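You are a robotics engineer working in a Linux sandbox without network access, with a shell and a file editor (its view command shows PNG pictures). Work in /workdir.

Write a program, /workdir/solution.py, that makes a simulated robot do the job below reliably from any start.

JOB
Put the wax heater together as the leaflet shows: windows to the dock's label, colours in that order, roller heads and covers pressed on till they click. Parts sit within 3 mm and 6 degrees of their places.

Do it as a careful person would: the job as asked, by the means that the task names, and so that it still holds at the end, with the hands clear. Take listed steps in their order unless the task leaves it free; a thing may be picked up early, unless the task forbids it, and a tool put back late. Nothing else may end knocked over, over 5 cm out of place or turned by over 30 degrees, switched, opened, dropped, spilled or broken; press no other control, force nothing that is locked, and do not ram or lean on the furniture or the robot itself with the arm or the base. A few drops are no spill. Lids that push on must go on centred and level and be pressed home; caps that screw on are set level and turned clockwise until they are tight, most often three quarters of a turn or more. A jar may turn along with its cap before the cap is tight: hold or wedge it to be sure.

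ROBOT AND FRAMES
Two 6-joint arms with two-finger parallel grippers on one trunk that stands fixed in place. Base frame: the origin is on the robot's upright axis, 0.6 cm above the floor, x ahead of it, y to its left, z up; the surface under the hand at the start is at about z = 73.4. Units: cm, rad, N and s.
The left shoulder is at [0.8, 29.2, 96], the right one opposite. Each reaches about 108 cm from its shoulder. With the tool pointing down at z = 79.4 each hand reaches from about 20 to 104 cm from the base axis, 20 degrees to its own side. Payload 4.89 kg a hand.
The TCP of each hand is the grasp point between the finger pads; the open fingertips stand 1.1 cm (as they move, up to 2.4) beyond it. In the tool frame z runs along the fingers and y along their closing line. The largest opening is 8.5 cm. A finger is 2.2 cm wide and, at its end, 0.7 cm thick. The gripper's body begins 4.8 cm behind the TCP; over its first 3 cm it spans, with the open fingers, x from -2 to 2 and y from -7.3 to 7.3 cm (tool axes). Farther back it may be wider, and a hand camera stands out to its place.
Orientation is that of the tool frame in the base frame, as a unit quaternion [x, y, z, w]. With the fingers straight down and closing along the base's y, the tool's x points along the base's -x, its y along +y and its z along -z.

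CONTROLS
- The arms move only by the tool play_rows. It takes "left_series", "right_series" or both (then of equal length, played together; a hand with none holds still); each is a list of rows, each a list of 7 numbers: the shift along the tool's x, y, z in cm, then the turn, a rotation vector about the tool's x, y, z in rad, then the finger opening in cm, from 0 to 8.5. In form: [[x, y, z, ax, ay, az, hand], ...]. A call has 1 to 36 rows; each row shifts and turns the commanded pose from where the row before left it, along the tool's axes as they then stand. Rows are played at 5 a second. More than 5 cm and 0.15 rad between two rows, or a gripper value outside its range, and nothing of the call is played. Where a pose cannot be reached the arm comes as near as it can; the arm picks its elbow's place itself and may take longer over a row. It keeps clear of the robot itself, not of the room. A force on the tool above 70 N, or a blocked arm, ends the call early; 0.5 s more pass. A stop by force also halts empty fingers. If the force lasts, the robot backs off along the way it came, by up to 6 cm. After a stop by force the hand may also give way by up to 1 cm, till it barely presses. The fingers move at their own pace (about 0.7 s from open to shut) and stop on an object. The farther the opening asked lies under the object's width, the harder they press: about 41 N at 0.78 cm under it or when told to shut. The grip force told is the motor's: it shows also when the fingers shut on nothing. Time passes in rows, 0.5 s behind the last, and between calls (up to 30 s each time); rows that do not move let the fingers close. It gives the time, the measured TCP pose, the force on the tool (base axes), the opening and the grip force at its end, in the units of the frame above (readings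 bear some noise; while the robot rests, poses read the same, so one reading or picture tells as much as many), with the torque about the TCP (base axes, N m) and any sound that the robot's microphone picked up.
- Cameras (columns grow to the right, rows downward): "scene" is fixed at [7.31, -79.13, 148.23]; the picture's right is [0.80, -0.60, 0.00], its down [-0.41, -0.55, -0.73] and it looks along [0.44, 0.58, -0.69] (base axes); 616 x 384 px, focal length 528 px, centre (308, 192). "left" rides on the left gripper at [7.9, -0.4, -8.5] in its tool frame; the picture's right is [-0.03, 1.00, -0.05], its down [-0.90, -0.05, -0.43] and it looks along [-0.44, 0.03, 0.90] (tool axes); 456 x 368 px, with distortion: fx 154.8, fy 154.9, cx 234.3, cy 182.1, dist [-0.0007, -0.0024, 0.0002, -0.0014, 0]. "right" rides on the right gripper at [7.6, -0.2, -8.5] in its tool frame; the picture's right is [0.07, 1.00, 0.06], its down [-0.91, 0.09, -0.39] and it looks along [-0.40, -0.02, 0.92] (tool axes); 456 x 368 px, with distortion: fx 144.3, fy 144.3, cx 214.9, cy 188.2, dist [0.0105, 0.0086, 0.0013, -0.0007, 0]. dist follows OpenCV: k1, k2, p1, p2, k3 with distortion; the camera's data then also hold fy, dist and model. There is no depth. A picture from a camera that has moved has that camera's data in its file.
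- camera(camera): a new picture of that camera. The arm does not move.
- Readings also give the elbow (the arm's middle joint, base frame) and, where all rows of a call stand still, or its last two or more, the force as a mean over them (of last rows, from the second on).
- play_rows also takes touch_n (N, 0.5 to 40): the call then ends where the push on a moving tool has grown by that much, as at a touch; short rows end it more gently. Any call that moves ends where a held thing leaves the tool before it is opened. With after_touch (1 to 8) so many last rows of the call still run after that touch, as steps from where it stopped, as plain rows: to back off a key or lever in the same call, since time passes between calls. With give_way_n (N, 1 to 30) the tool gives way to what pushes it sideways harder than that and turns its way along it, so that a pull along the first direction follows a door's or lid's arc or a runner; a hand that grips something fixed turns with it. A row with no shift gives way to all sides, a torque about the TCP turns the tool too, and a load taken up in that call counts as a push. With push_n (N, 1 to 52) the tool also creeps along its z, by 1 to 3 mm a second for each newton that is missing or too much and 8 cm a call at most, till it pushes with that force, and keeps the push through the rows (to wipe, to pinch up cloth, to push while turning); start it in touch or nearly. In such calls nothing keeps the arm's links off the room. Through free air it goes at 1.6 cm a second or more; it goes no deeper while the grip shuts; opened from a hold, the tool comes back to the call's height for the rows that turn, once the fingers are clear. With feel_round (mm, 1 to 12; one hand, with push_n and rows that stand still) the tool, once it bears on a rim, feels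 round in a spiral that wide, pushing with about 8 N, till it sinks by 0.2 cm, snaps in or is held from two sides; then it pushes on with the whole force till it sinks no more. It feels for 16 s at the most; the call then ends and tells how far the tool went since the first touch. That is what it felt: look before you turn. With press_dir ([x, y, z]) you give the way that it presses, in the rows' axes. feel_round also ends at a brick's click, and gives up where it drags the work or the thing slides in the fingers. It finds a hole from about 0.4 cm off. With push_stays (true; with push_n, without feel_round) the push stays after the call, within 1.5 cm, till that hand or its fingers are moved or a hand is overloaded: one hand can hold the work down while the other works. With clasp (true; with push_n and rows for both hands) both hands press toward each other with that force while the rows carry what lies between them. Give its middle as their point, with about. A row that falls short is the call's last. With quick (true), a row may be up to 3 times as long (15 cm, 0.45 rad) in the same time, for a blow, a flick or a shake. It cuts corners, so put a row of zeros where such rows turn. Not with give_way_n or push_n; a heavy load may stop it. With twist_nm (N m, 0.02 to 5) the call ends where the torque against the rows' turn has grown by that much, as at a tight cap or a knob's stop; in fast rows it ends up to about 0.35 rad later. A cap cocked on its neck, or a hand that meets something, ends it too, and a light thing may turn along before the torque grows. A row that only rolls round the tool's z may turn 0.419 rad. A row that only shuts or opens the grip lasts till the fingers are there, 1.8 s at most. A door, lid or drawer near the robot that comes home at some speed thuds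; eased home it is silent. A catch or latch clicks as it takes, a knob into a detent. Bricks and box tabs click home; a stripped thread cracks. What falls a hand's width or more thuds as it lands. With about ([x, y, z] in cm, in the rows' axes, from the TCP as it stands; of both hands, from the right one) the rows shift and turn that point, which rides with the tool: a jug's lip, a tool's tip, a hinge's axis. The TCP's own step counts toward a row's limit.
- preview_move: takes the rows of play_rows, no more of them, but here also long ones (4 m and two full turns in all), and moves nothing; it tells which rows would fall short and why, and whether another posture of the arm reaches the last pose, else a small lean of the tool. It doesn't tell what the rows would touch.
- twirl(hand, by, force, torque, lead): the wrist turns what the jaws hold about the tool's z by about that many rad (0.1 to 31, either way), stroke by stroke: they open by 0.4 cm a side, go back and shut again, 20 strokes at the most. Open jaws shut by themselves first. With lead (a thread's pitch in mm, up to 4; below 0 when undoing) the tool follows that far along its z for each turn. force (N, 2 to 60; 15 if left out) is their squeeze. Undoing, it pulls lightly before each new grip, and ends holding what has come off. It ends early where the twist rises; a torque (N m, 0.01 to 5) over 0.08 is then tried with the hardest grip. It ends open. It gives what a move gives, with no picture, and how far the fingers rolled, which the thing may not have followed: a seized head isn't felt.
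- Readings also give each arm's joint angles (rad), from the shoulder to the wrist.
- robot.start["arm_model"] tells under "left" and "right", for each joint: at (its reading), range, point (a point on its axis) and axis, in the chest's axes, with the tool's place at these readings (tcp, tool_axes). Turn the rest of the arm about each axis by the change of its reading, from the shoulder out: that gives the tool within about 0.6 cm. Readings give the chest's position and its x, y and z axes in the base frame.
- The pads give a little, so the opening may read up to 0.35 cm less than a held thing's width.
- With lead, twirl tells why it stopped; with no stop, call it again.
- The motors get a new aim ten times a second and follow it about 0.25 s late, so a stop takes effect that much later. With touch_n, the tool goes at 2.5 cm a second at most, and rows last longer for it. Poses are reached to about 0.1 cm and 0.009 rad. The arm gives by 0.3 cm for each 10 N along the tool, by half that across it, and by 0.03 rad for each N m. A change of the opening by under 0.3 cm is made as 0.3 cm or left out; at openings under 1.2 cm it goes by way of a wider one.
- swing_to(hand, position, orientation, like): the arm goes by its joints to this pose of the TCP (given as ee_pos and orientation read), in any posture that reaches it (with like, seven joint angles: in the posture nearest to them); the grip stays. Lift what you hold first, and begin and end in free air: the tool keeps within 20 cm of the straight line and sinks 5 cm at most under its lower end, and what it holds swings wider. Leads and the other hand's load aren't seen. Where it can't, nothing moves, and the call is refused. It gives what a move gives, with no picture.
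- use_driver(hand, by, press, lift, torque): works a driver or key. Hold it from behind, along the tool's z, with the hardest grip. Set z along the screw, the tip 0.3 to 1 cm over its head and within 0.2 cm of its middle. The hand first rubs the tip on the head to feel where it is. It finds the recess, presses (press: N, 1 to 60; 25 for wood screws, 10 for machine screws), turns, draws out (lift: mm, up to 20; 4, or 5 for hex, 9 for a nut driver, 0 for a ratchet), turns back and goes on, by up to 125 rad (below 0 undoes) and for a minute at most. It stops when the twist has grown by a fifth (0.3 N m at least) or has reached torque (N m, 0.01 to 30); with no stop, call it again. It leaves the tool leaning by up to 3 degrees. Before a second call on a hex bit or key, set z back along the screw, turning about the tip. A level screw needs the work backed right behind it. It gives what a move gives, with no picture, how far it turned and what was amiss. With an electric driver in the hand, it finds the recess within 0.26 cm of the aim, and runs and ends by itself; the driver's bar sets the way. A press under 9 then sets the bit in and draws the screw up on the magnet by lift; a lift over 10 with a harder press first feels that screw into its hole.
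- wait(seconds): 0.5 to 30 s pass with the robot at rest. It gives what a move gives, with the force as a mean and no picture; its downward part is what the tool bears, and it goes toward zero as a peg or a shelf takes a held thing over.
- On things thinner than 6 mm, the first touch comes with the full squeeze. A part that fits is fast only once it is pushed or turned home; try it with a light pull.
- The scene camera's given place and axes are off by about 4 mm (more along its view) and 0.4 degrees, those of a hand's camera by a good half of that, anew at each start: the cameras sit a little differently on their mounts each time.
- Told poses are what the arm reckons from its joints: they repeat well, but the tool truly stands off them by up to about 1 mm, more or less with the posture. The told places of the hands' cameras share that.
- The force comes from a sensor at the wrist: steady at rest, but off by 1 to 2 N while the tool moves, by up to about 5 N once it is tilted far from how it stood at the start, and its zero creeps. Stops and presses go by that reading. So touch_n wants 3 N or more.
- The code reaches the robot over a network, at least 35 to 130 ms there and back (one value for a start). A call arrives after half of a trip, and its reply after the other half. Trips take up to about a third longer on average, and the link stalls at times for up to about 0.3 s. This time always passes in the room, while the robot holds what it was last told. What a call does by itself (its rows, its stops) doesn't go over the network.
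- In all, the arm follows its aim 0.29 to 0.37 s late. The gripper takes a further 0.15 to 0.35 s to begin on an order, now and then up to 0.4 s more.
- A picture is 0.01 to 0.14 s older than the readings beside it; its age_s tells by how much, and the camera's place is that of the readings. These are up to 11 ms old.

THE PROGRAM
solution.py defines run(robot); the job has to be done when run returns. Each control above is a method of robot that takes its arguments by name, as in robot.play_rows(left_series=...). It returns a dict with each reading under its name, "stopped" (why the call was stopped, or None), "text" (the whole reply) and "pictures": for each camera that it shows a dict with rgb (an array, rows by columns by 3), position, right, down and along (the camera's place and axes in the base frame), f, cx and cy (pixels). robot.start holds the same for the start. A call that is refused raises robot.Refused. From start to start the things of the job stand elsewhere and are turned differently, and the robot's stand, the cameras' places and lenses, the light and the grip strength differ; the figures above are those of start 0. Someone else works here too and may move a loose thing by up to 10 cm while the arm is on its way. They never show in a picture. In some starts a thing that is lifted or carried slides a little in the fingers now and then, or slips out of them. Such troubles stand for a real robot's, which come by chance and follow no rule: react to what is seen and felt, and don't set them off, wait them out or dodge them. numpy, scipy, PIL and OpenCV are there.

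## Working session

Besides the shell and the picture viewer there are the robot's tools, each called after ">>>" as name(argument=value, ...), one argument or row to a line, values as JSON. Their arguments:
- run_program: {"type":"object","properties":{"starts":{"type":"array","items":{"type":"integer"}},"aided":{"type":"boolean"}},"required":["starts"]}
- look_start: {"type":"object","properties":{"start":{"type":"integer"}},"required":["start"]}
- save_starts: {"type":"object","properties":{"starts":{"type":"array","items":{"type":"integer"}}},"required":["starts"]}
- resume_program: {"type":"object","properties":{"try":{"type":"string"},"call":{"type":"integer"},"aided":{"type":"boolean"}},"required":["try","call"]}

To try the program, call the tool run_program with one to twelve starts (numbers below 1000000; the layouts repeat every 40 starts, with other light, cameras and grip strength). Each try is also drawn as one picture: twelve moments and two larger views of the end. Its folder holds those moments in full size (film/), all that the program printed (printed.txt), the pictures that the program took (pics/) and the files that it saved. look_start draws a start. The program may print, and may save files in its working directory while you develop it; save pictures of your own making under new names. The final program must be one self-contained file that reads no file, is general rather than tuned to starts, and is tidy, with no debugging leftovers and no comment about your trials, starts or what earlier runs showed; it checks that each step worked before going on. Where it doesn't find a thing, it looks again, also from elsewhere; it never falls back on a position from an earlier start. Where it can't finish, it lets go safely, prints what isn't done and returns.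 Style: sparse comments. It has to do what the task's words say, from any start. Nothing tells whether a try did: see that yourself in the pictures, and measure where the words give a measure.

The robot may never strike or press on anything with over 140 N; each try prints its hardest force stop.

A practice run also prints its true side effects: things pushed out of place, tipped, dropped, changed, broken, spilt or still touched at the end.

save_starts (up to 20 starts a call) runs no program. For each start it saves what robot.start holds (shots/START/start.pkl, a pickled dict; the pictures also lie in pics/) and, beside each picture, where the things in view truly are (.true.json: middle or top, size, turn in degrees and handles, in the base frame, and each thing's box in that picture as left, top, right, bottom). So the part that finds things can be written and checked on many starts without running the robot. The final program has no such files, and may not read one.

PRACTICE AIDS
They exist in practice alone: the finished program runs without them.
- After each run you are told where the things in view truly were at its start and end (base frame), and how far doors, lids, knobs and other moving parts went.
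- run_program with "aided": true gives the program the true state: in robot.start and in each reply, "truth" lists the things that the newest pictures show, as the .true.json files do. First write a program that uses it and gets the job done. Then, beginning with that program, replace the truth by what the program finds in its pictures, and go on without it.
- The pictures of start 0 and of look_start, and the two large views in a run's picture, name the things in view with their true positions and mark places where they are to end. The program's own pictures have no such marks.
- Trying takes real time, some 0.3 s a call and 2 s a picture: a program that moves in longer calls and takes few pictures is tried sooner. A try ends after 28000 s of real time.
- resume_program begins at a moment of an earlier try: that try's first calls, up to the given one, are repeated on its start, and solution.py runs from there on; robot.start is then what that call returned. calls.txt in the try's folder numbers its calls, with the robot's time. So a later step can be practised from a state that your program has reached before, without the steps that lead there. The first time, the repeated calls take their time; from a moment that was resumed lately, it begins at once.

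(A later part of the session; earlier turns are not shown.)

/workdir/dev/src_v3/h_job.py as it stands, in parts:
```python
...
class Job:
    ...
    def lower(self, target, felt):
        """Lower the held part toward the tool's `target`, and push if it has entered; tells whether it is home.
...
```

View /tmp/ev0.png

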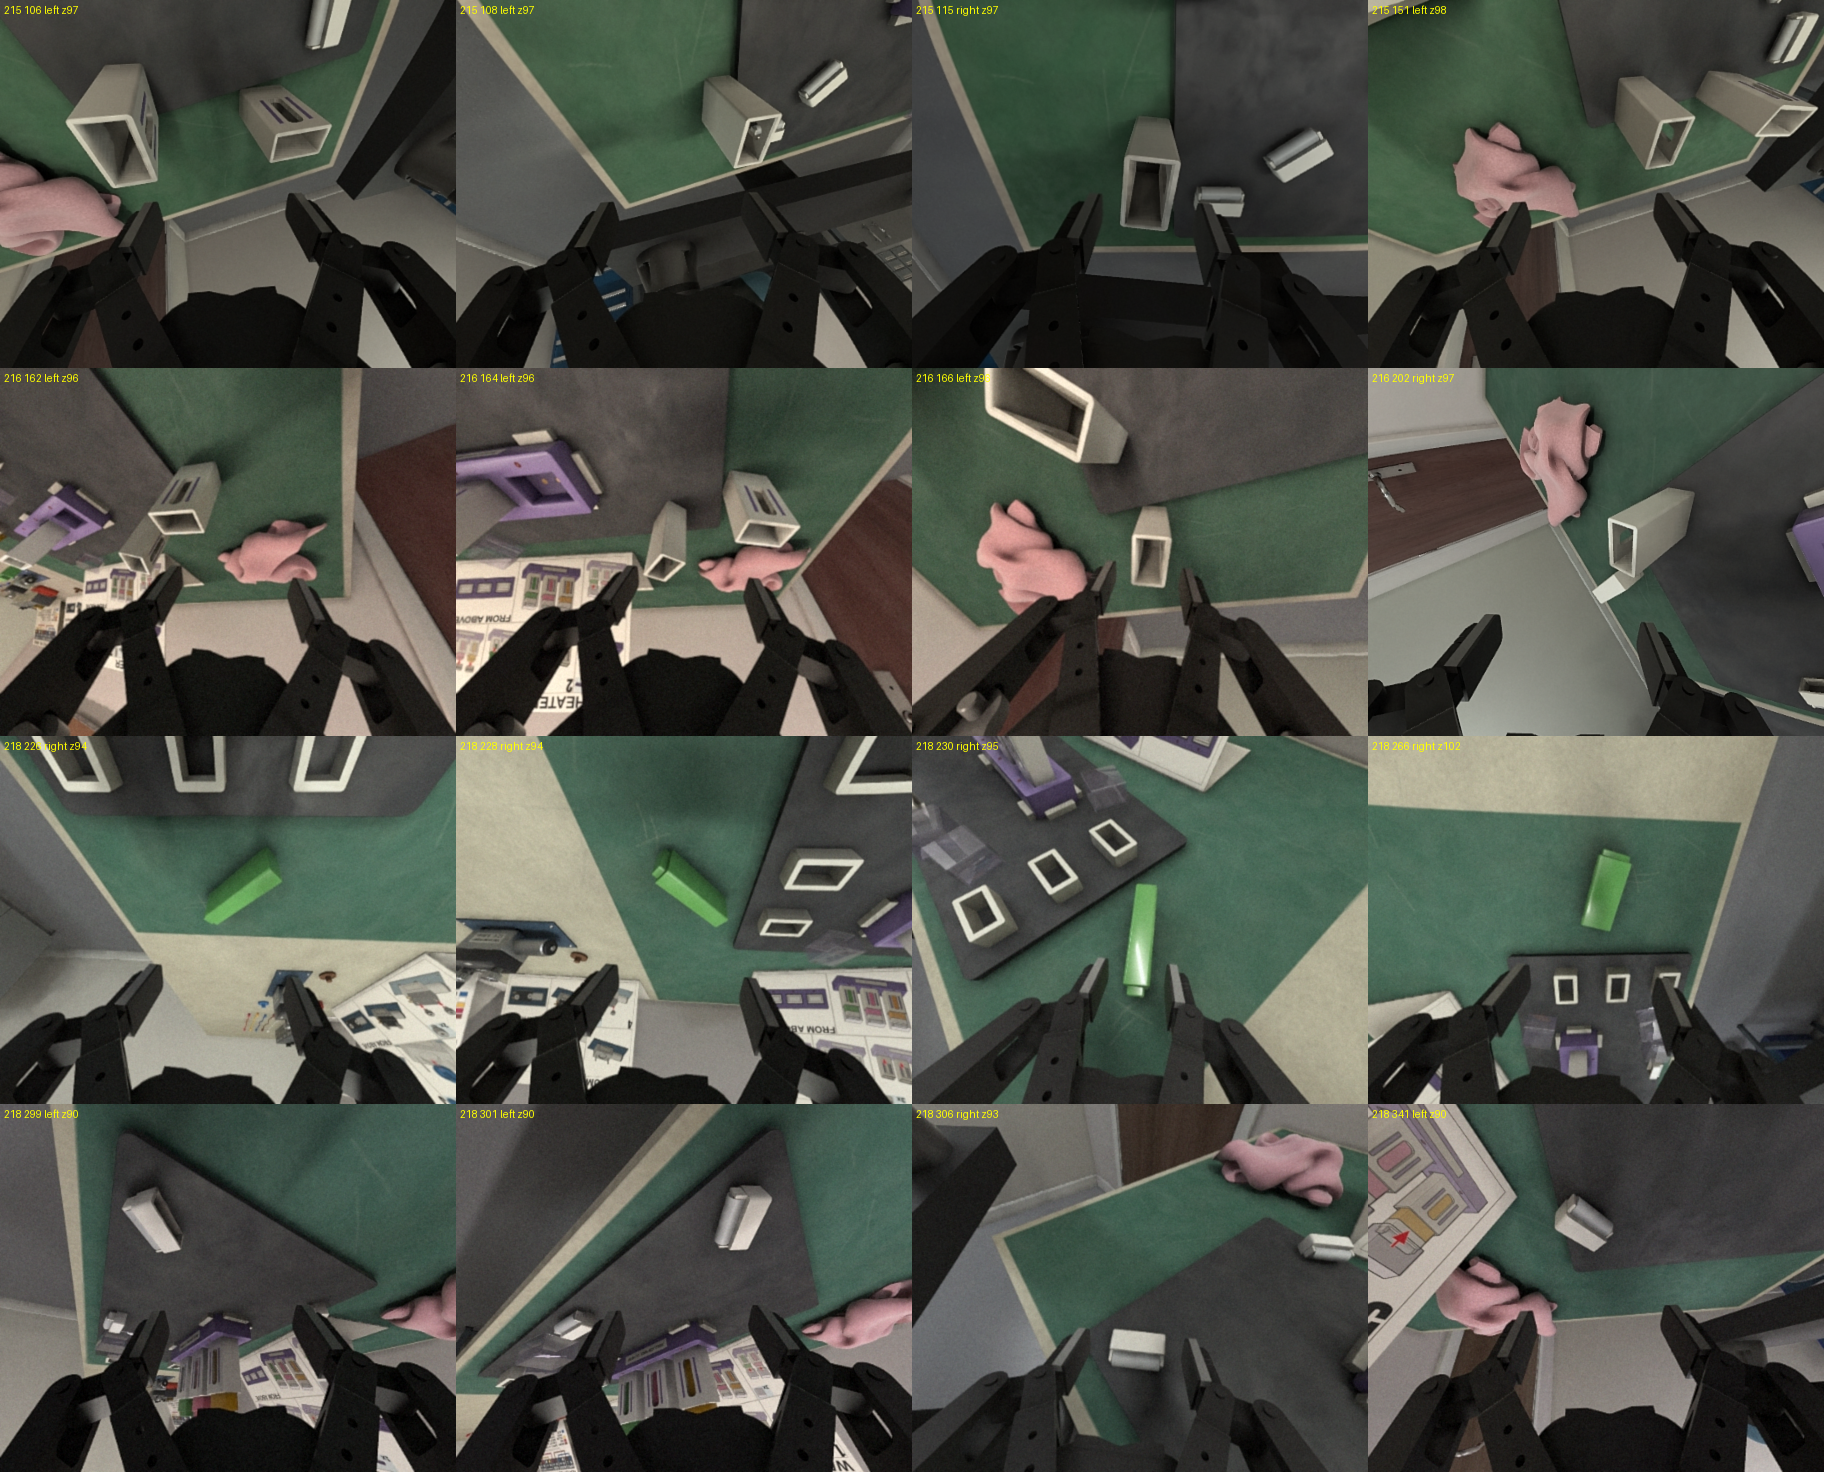

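View /tmp/ev1.png

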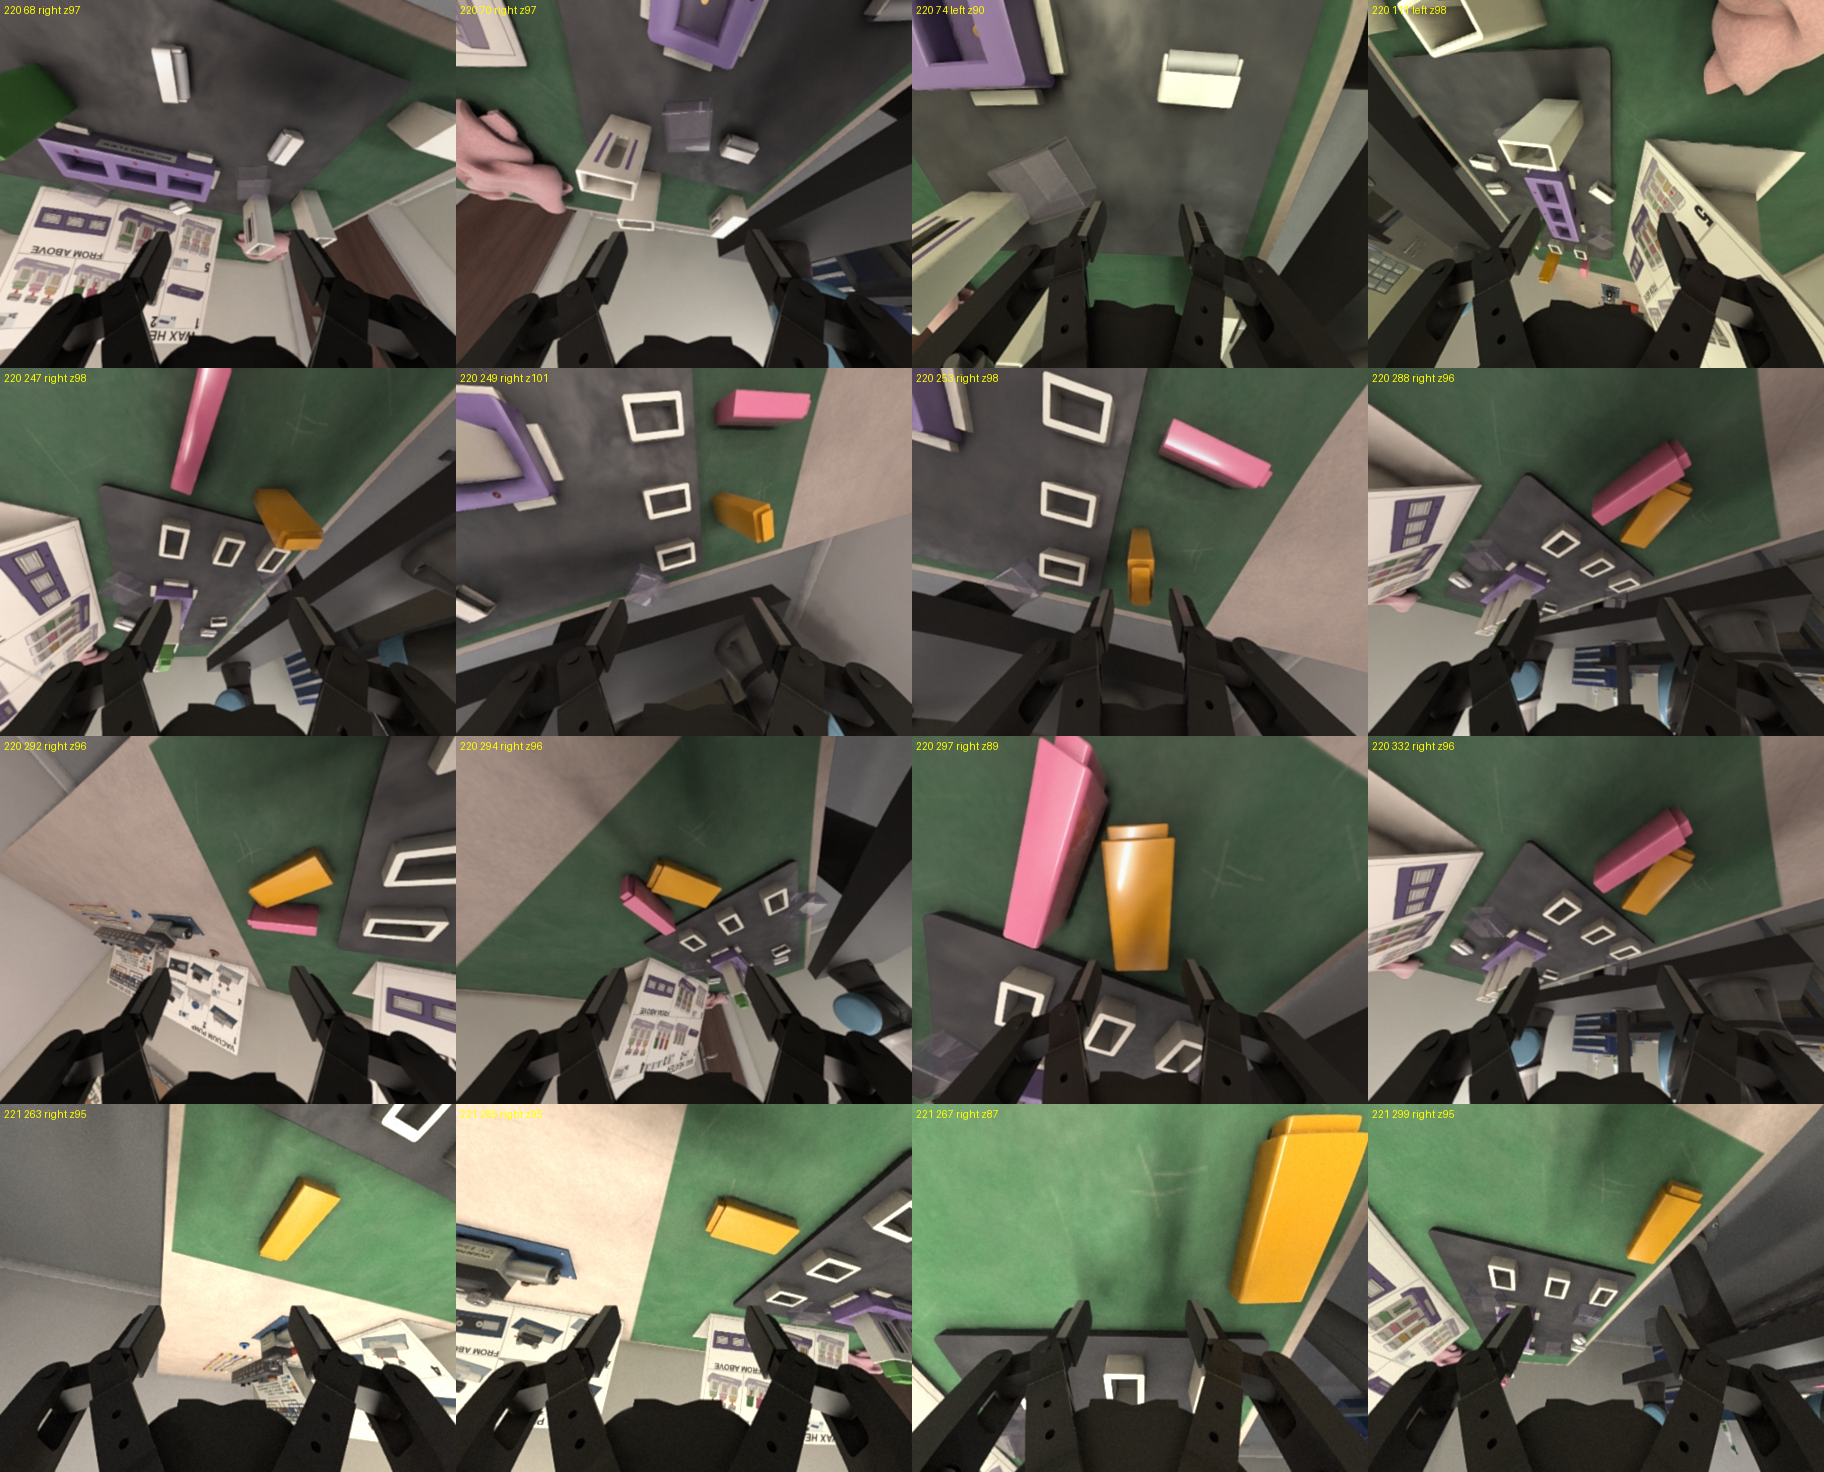

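View /tmp/ev2.png

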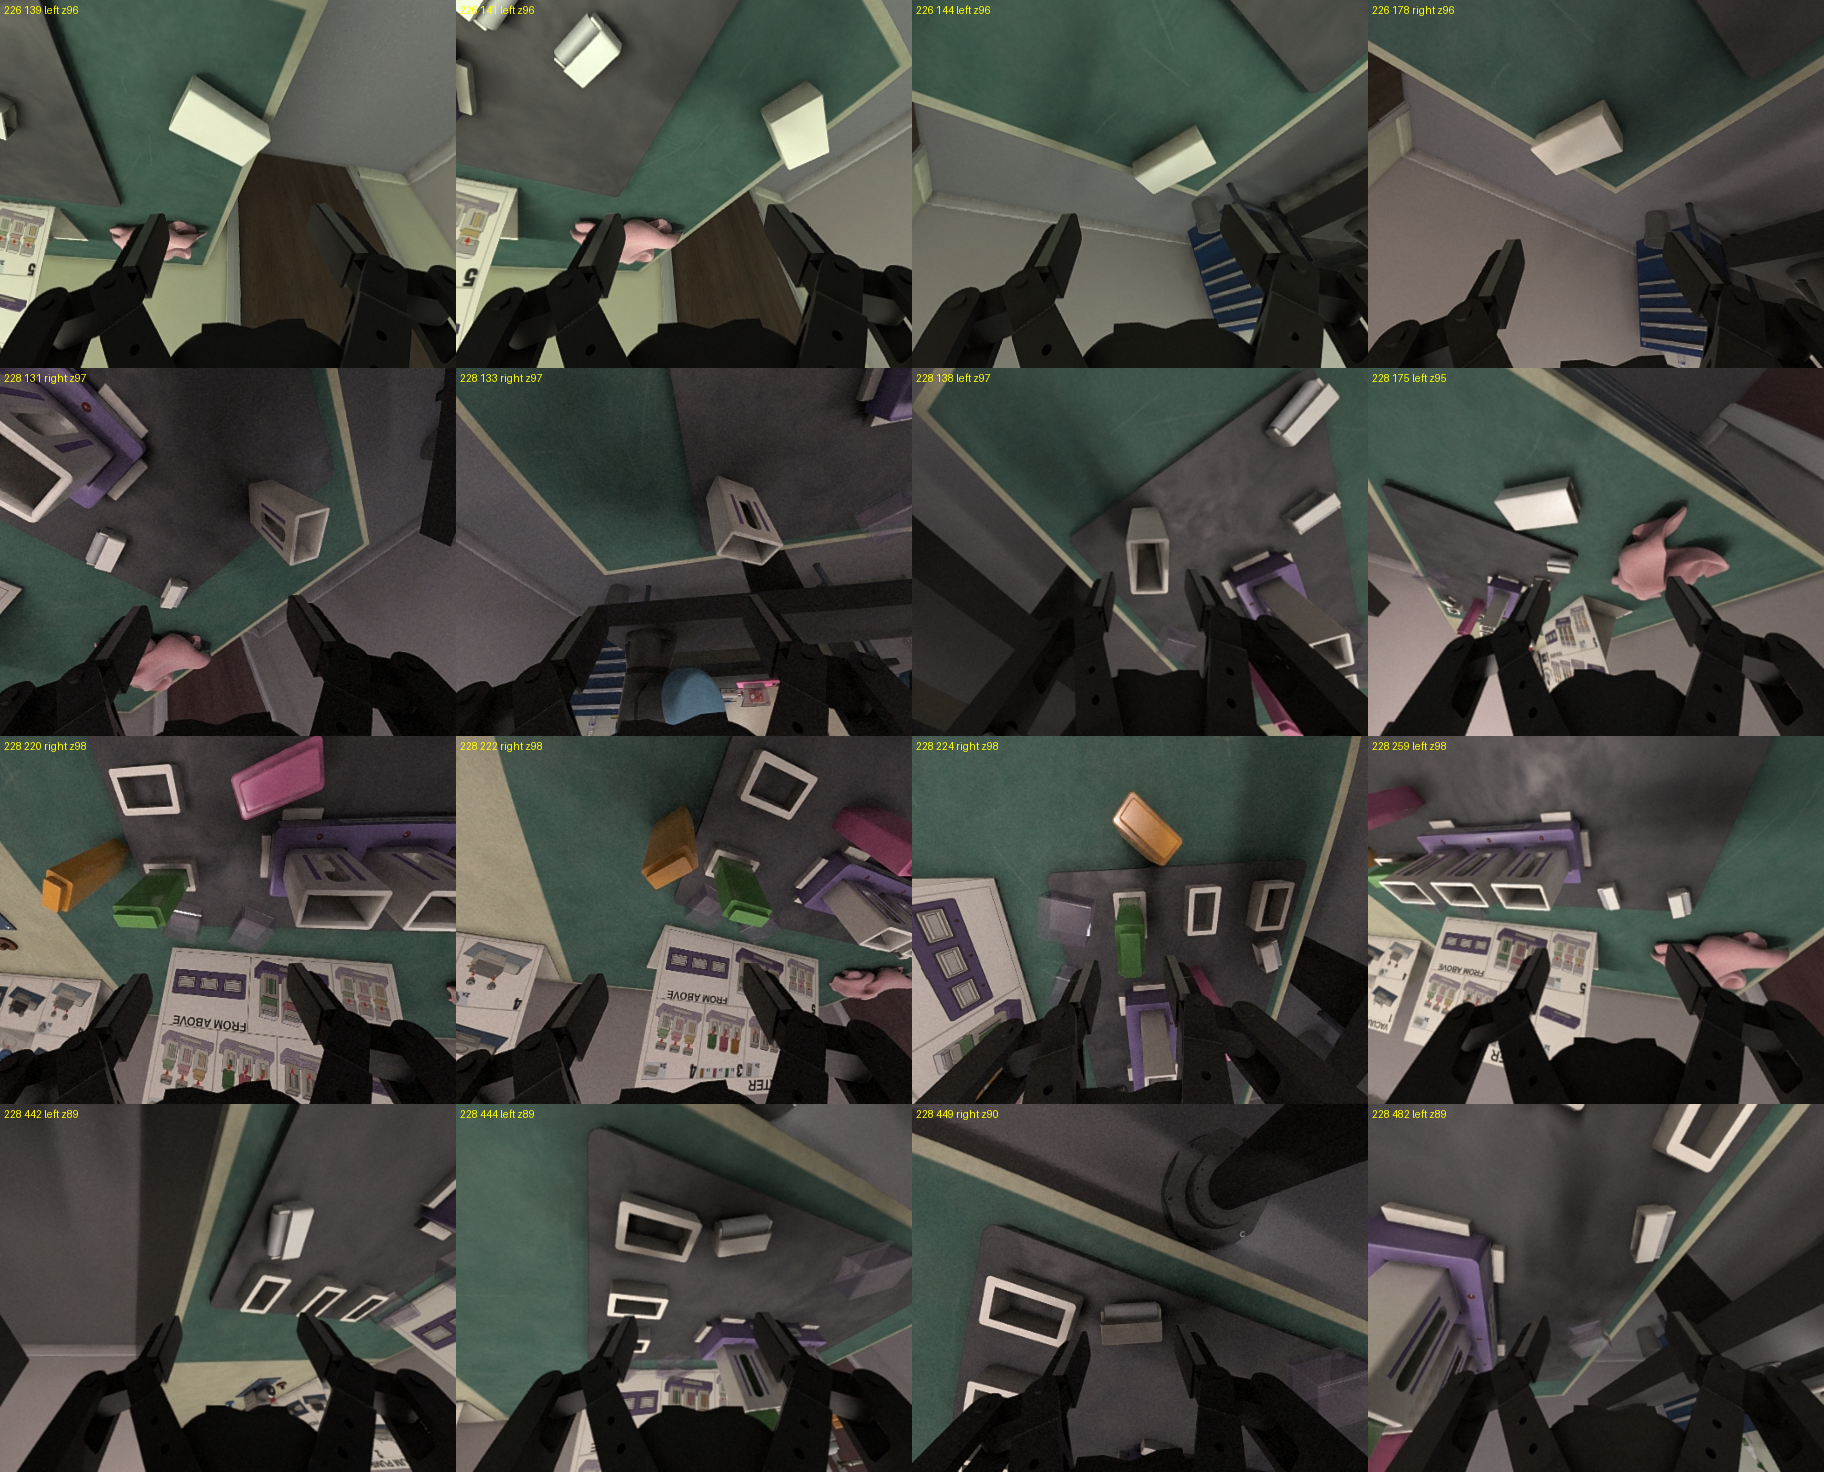

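View /tmp/ev3.png

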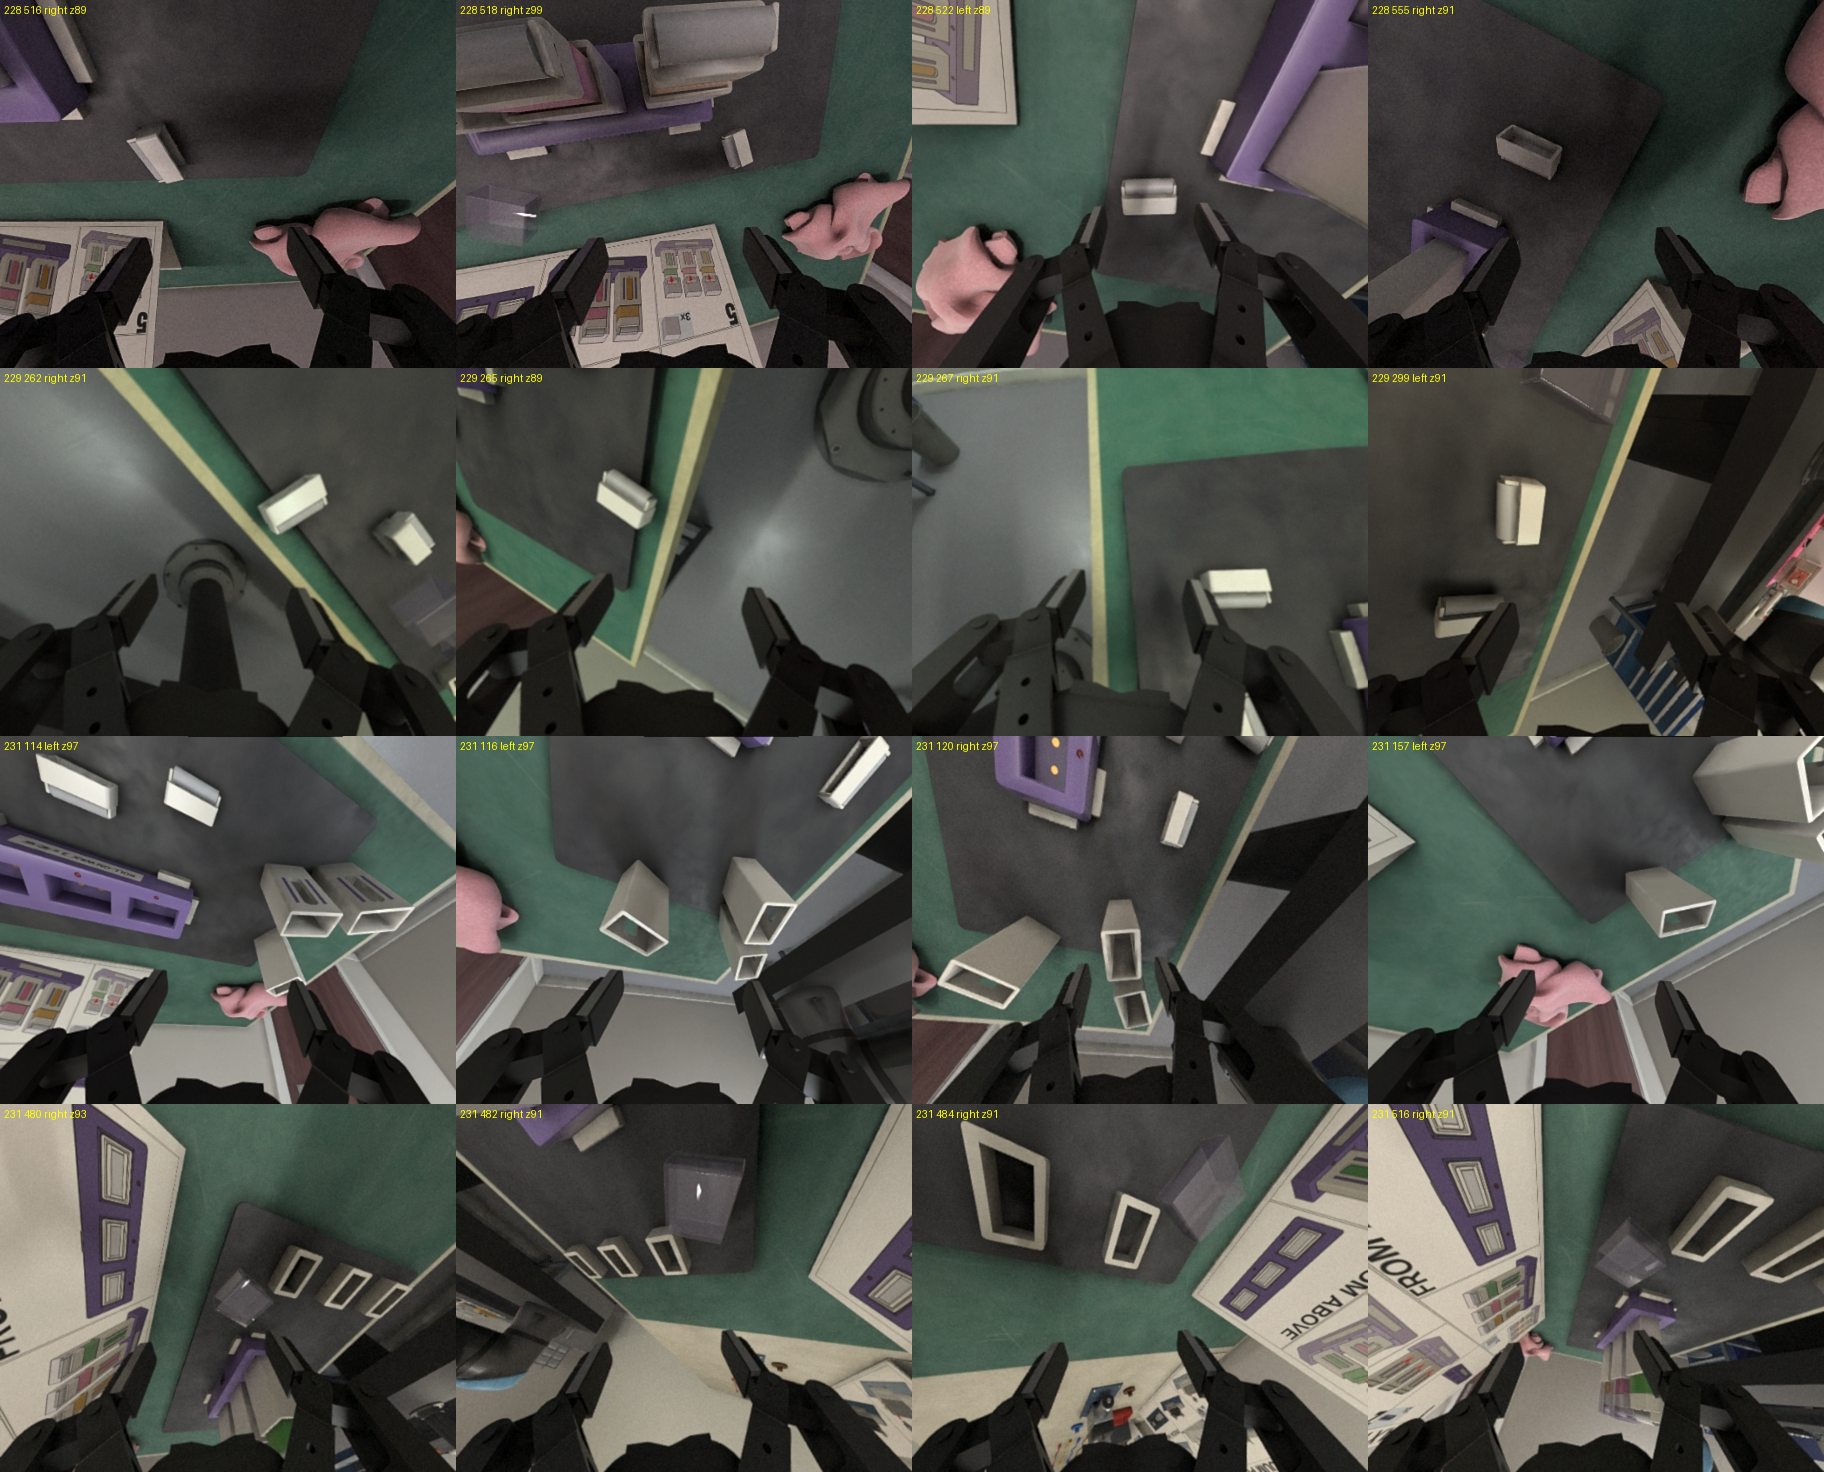

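View /tmp/ev4.png

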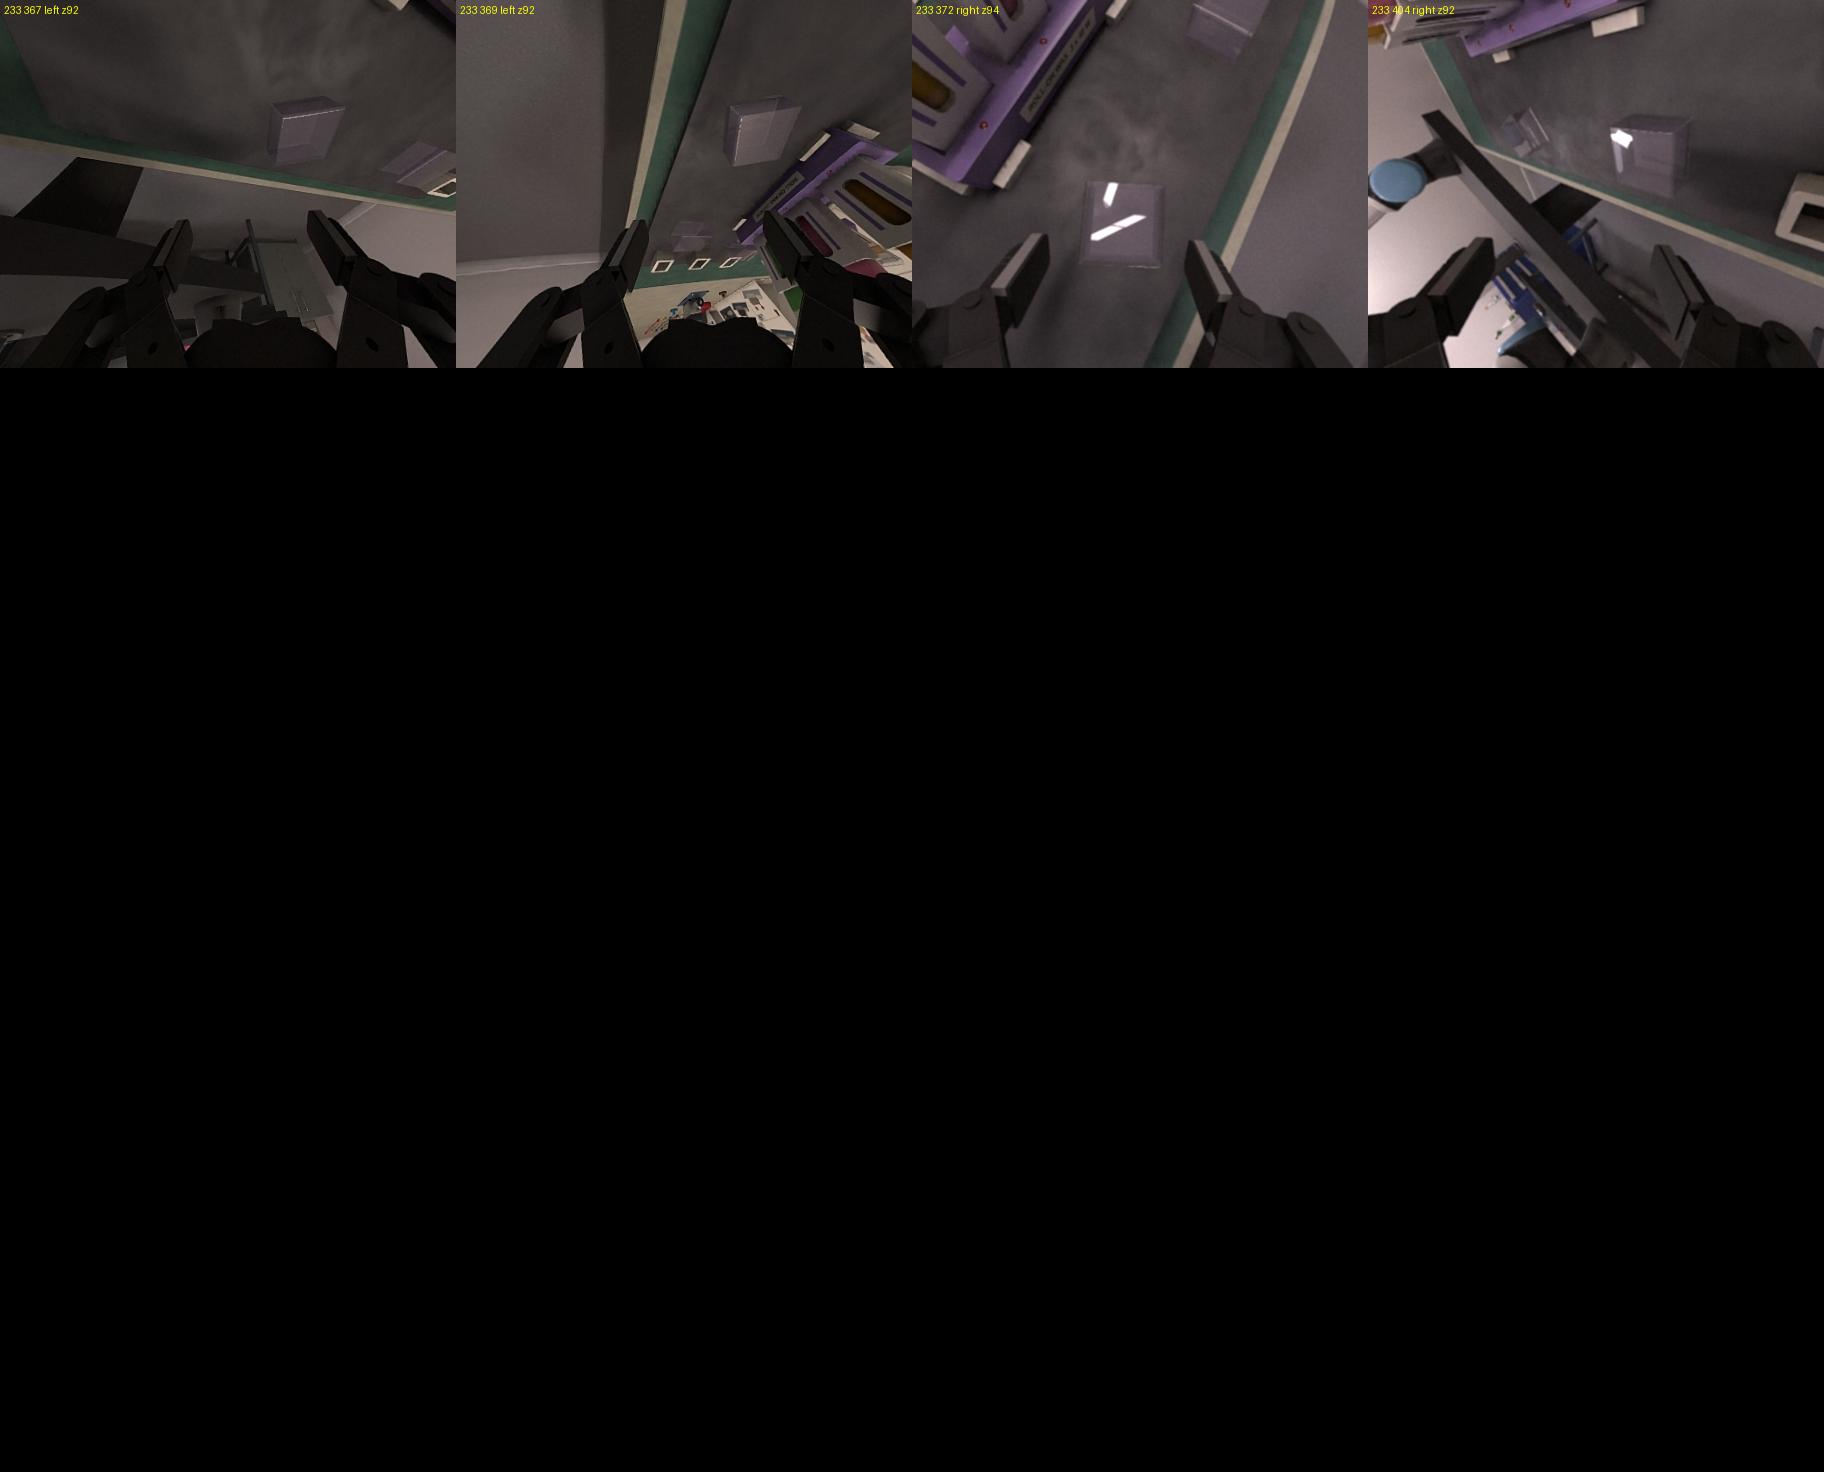

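```bash
cd /workdir && python3 - <<'E'
import glob,os
ev={215:[115],216:[166],218:[230,306],220:[74,253,297],221:[267],226:[144],228:[138,224,449,522],229:[267],231:[120,484],233:[372]}
for s,ns in ev.items():
    d=f'runs/{"036" if s<224 else "039"}_start{s}'
    pics=sorted(int(os.path.basename(f)[:3]) for f in glob.glob(d+'/pics/*.png'))
    pics=[p for p in pics if p>0]
    calls=[l.split() for l in open(d+'/calls.txt')]
    cams=[i for i,c in enumerate(calls) if c[3]=='camera']
    for n in ns:
        i=cams[pics.index(n)+len(cams)-len(pics)]
        print(s,n,len(cams),len(pics),' | '.join(f'{calls[k][0]} {calls[k][3][:4]} {float(calls[k][1])-float(calls[k-1][1]):.1f}' for k in range(i,i+8)))
E
```

```text
215 115 138 138 92 came 0.0 | 93 play 2.7 | 94 play 2.1 | 95 play 2.4 | 96 play 2.2 | 97 play 1.5 | 98 play 5.1 | 99 came 0.1
216 166 146 146 135 came 0.0 | 136 play 2.8 | 137 play 2.2 | 138 play 2.5 | 139 play 2.3 | 140 play 1.5 | 141 play 3.8 | 142 came 0.1
218 230 157 157 194 came 0.0 | 195 play 3.2 | 196 play 1.4 | 197 play 6.8 | 198 play 2.2 | 199 play 1.5 | 200 play 3.9 | 201 came 0.1
218 306 157 157 264 came 0.1 | 265 play 2.3 | 266 play 2.1 | 267 play 7.9 | 268 play 1.3 | 269 play 2.2 | 270 play 1.5 | 271 play 3.1
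220 74 198 198 58 came 0.2 | 59 play 2.3 | 60 play 1.6 | 61 play 5.4 | 62 came 0.1 | 63 play 2.7 | 64 came 0.1 | 65 play 2.2
220 253 198 198 214 came 0.1 | 215 play 2.8 | 216 play 2.2 | 217 play 2.7 | 218 play 2.4 | 219 play 1.5 | 220 play 5.4 | 221 came 0.2
220 297 198 198 255 came 0.1 | 256 play 2.4 | 257 play 2.2 | 258 play 1.9 | 259 play 2.3 | 260 play 1.6 | 261 play 4.8 | 262 came 0.1
221 267 140 140 228 came 0.1 | 229 play 2.4 | 230 play 1.5 | 231 play 4.1 | 232 came 0.2 | 233 play 2.3 | 234 came 0.2 | 235 play 2.3
226 144 142 142 115 came 0.1 | 116 play 6.2 | 117 play 1.6 | 118 play 5.0 | 119 came 0.1 | 120 play 2.7 | 121 came 0.1 | 122 play 2.2
228 138 205 205 112 came 0.1 | 113 play 2.7 | 114 play 1.6 | 115 play 5.5 | 116 play 2.3 | 117 play 1.6 | 118 play 2.2 | 119 came 0.0
228 224 205 205 189 came 0.1 | 190 play 2.7 | 191 play 2.2 | 192 play 1.7 | 193 play 2.4 | 194 play 1.5 | 195 play 3.8 | 196 came 0.1
228 449 205 205 399 came 0.0 | 400 play 2.6 | 401 play 2.2 | 402 play 2.2 | 403 play 2.4 | 404 play 1.5 | 405 play 3.0 | 406 came 0.1
228 522 205 205 470 came 0.1 | 471 play 2.4 | 472 play 2.3 | 473 play 2.9 | 474 play 2.3 | 475 play 1.6 | 476 play 4.1 | 477 came 0.1
229 267 132 132 230 came 0.1 | 231 play 2.3 | 232 play 1.5 | 233 play 5.8 | 234 play 1.5 | 235 came 0.1 | 236 play 2.6 | 237 came 0.0
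231 120 171 171 95 came 0.1 | 96 play 2.6 | 97 play 1.5 | 98 play 1.7 | 99 play 2.3 | 100 play 1.4 | 101 play 4.3 | 102 came 0.1
231 484 171 171 433 came 0.0 | 434 play 3.7 | 435 play 1.4 | 436 play 3.8 | 437 came 0.0 | 438 play 2.6 | 439 came 0.0 | 440 play 2.2
233 372 141 141 327 came 0.0 | 328 play 2.3 | 329 play 1.6 | 330 play 4.7 | 331 came 0.0 | 332 play 2.2 | 333 came 0.0 | 334 play 2.2
```

```bash
cd /workdir && cat > solution.py <<'E'
def run(robot):
    s = robot.start
    print('STOPPED:', s.get('stopped'), '| openings', s['left_opening'], s['right_opening'],
          '|', [l for l in s['text'].splitlines() if 'thud' in l or 'sound' in l.lower()])
E
```

```text
(no output)
```

>>> resume_program(
  try="runs/036_start215",
  call=95,
)

```text
start 215: the program ran to its end; ended at 203 s after 0 calls; force stops 0; side effects: none; picture: runs/041_start215/film.png
truly, at the start (base frame, cm): cartridge heater middle [33.1, 0.4, 80.8], turned -45.0 degrees; yellow wax cartridge middle [55.4, -34.4, 79.9], turned -156.0 degrees; cartridge heater middle [40.2, 30.2, 79.6], turned -2.0 degrees; pink wax cartridge middle [57.7, -25.0, 81.1], turned 97.0 degrees; cartridge heater middle [54.9, 27.0, 80.8], turned -94.0 degrees; green wax cartridge middle [60.4, -17.7, 81.1], turned -174.0 degrees; roller head middle [41.0, 16.5, 76.7], turned 136.0 degrees; dust cover middle [39.6, -37.0, 76.0], turned 40.0 degrees; roller head middle [37.4, -18.6, 76.7], turned 170.0 degrees; dust cover middle [34.1, -11.8, 77.2], turned -86.0 degrees; roller head middle [35.2, 22.3, 76.7], turned 94.0 degrees; dust cover middle [63.7, -4.7, 77.2], turned -24.0 degrees; towel middle [73.6, 38.2, 76.8], its own corners [[83.2, 42.8, 76.6], [80.6, 32.4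, 74.6], [80.8, 33.6, 75.2], [66.1, 49.8, 75.4]], 23% lying open; wax heater leaflet middle [80.9, -3.3, 87.6], turned -81.0 degrees; heater dock middle [52.5, -0.9, 77.3], turned -83.0 degrees; black job board middle [48.1, -1.5, 76.0], turned -83.0 degrees
truly, at the end (base frame, cm): cartridge heater middle [52.6, -0.9, 82.0], turned -82.0 degrees; yellow wax cartridge middle [55.4, -34.4, 79.9], turned -156.0 degrees; cartridge heater middle [41.7, 27.2, 80.8], turned -12.0 degrees; pink wax cartridge middle [57.7, -25.0, 81.1], turned 97.0 degrees; cartridge heater middle [54.9, 27.0, 80.8], turned -94.0 degrees; green wax cartridge middle [60.4, -17.7, 81.1], turned -174.0 degrees; roller head middle [41.0, 16.5, 76.7], turned 136.0 degrees; dust cover middle [39.6, -37.0, 76.0], turned 40.0 degrees; roller head middle [37.4, -18.6, 76.7], turned 170.0 degrees; dust cover middle [34.1, -11.8, 77.2], turned -86.0 degrees; roller head middle [35.2, 22.3, 76.7], turned 94.0 degrees; dust cover middle [63.7, -4.7, 77.2], turned -24.0 degrees; heater dock middle [52.5, -0.9, 77.3], turned -83.0 degrees; black job board middle [48.1, -1.5, 76.0], turned -83.0 degrees; towel middle [73.6, 38.2, 76.8], its own corners [[83.2, 42.8, 76.6], [80.6, 32.4, 74.6], [80.8, 33.6, 75.2], [66.1, 49.8, 75.4]], 23% lying open; wax heater leaflet middle [80.9, -3.3, 87.6], turned -81.0 degrees
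STOPPED: stopped in row 9 (right hand): the held thing left the tool; the commanded pose is now the measured one | openings 8.52 0.0 | []
```

>>> resume_program(
  try="runs/039_start231",
  call=98,
)

```text
start 231: the program ran to its end; ended at 236 s after 0 calls; force stops 0; side effects: none; picture: runs/042_start231/film.png
truly, at the start (base frame, cm): cartridge heater middle [37.4, 31.9, 79.7], turned -56.0 degrees; yellow wax cartridge middle [54.8, -30.1, 78.8], turned -32.0 degrees; cartridge heater middle [41.1, 25.5, 79.7], turned -66.0 degrees; pink wax cartridge middle [58.4, -20.0, 80.0], turned 96.0 degrees; cartridge heater middle [52.1, 32.5, 79.7], turned 160.0 degrees; green wax cartridge middle [36.2, -29.6, 78.8], turned -35.0 degrees; roller head middle [60.5, 9.2, 75.5], turned -53.0 degrees; dust cover middle [44.1, -29.2, 75.6], turned 179.0 degrees; roller head middle [35.9, 1.5, 75.5], turned 179.0 degrees; dust cover middle [64.4, -20.2, 76.1], turned -105.0 degrees; roller head middle [60.3, 16.4, 75.5], turned -179.0 degrees; dust cover middle [37.4, -13.0, 76.1], turned 48.0 degrees; towel middle [75.7, 42.8, 75.7], its own corners [[85.3, 47.2, 75.4], [82.5, 36.9, 73.5], [82.7, 38.1, 74.1], [68.4, 54.6, 74.3]], 23% lying open; wax heater leaflet middle [83.3, -3.9, 86.5], turned -86.0 degrees; heater dock middle [53.8, 4.2, 76.2], turned -84.0 degrees; black job board middle [49.3, 3.7, 74.9], turned -84.0 degrees
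truly, at the end (base frame, cm): cartridge heater middle [37.4, 31.9, 79.7], turned -56.0 degrees; yellow wax cartridge middle [54.8, -30.1, 78.8], turned -32.0 degrees; cartridge heater middle [41.0, 25.7, 79.7], turned -65.0 degrees; pink wax cartridge middle [58.4, -20.0, 80.0], turned 96.0 degrees; cartridge heater middle [52.1, 32.5, 79.7], turned 160.0 degrees; roller head middle [38.8, 11.5, 75.5], turned -84.0 degrees; roller head middle [35.9, 1.5, 75.5], turned 179.0 degrees; dust cover middle [64.4, -20.2, 76.1], turned -105.0 degrees; roller head middle [43.5, 3.1, 75.5], turned 96.0 degrees; dust cover middle [37.4, -13.0, 76.1], turned 48.0 degrees; heater dock middle [53.8, 4.2, 76.2], turned -84.0 degrees; black job board middle [49.3, 3.7, 74.9], turned -84.0 degrees; towel middle [75.7, 42.8, 75.7], its own corners [[85.3, 47.2, 75.4], [82.5, 36.9, 73.5], [82.7, 38.1, 74.1], [68.4, 54.6, 74.3]], 23% lying open
STOPPED: stopped in row 5 (right hand): the held thing left the tool; the commanded pose is now the measured one | openings 8.53 0.0 | []
```

>>> resume_program(
  try="runs/036_start216",
  call=138,
)

```text
start 216: the program ran to its end; ended at 347 s after 0 calls; force stops 0; side effects: none; picture: runs/043_start216/film.png
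truly, at the start (base frame, cm): cartridge heater middle [76.8, 21.8, 80.1], turned -102.0 degrees; yellow wax cartridge middle [76.1, -34.6, 79.2], turned -20.0 degrees; cartridge heater middle [86.7, 20.7, 80.1], turned 144.0 degrees; pink wax cartridge middle [71.5, -20.8, 80.4], turned 57.0 degrees; cartridge heater middle [82.2, 32.3, 78.9], turned -102.0 degrees; green wax cartridge middle [84.0, -25.5, 80.4], turned 93.0 degrees; roller head middle [59.5, 3.3, 75.9], turned -100.0 degrees; dust cover middle [88.7, -5.0, 76.5], turned -78.0 degrees; roller head middle [86.7, 8.6, 75.9], turned 71.0 degrees; dust cover middle [61.8, -10.2, 76.5], turned 90.0 degrees; roller head middle [62.8, 12.2, 75.9], turned -74.0 degrees; dust cover middle [93.0, -13.8, 76.5], turned -151.0 degrees; black job board middle [75.6, -1.6, 75.3], turned -85.0 degrees; heater dock middle [80.0, -1.3, 76.6], turned -85.0 degrees
truly, at the end (base frame, cm): cartridge heater middle [80.1, -1.3, 81.3], turned -85.0 degrees; yellow wax cartridge middle [76.1, -34.6, 79.2], turned -20.0 degrees; cartridge heater middle [86.7, 20.7, 80.1], turned 144.0 degrees; pink wax cartridge middle [71.5, -20.8, 80.4], turned 57.0 degrees; cartridge heater middle [78.6, 37.3, 76.4], turned 114.0 degrees; green wax cartridge middle [84.0, -25.5, 80.4], turned 93.0 degrees; roller head middle [59.5, 3.3, 75.9], turned -100.0 degrees; dust cover middle [70.6, -8.0, 76.5], turned -85.0 degrees; roller head middle [68.0, 0.8, 75.9], turned -86.0 degrees; dust cover middle [61.8, -10.2, 76.5], turned 90.0 degrees; roller head middle [62.8, 12.2, 75.9], turned -74.0 degrees; dust cover middle [93.0, -13.8, 76.5], turned -151.0 degrees; heater dock middle [80.0, -1.3, 76.6], turned -85.0 degrees;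 black job board middle [75.6, -1.6, 75.3], turned -85.0 degrees; towel middle [103.0, 36.8, 76.1], its own corners [[112.9, 40.9, 75.8], [109.7, 30.6, 73.9], [110.0, 31.8, 74.5], [96.2, 48.7, 74.7]], 23% lying open; wax heater leaflet middle [107.4, -9.7, 86.9], turned -88.0 degrees
STOPPED: stopped in row 9 (left hand): the held thing left the tool; the commanded pose is now the measured one | openings 0.0 8.47 | []
```

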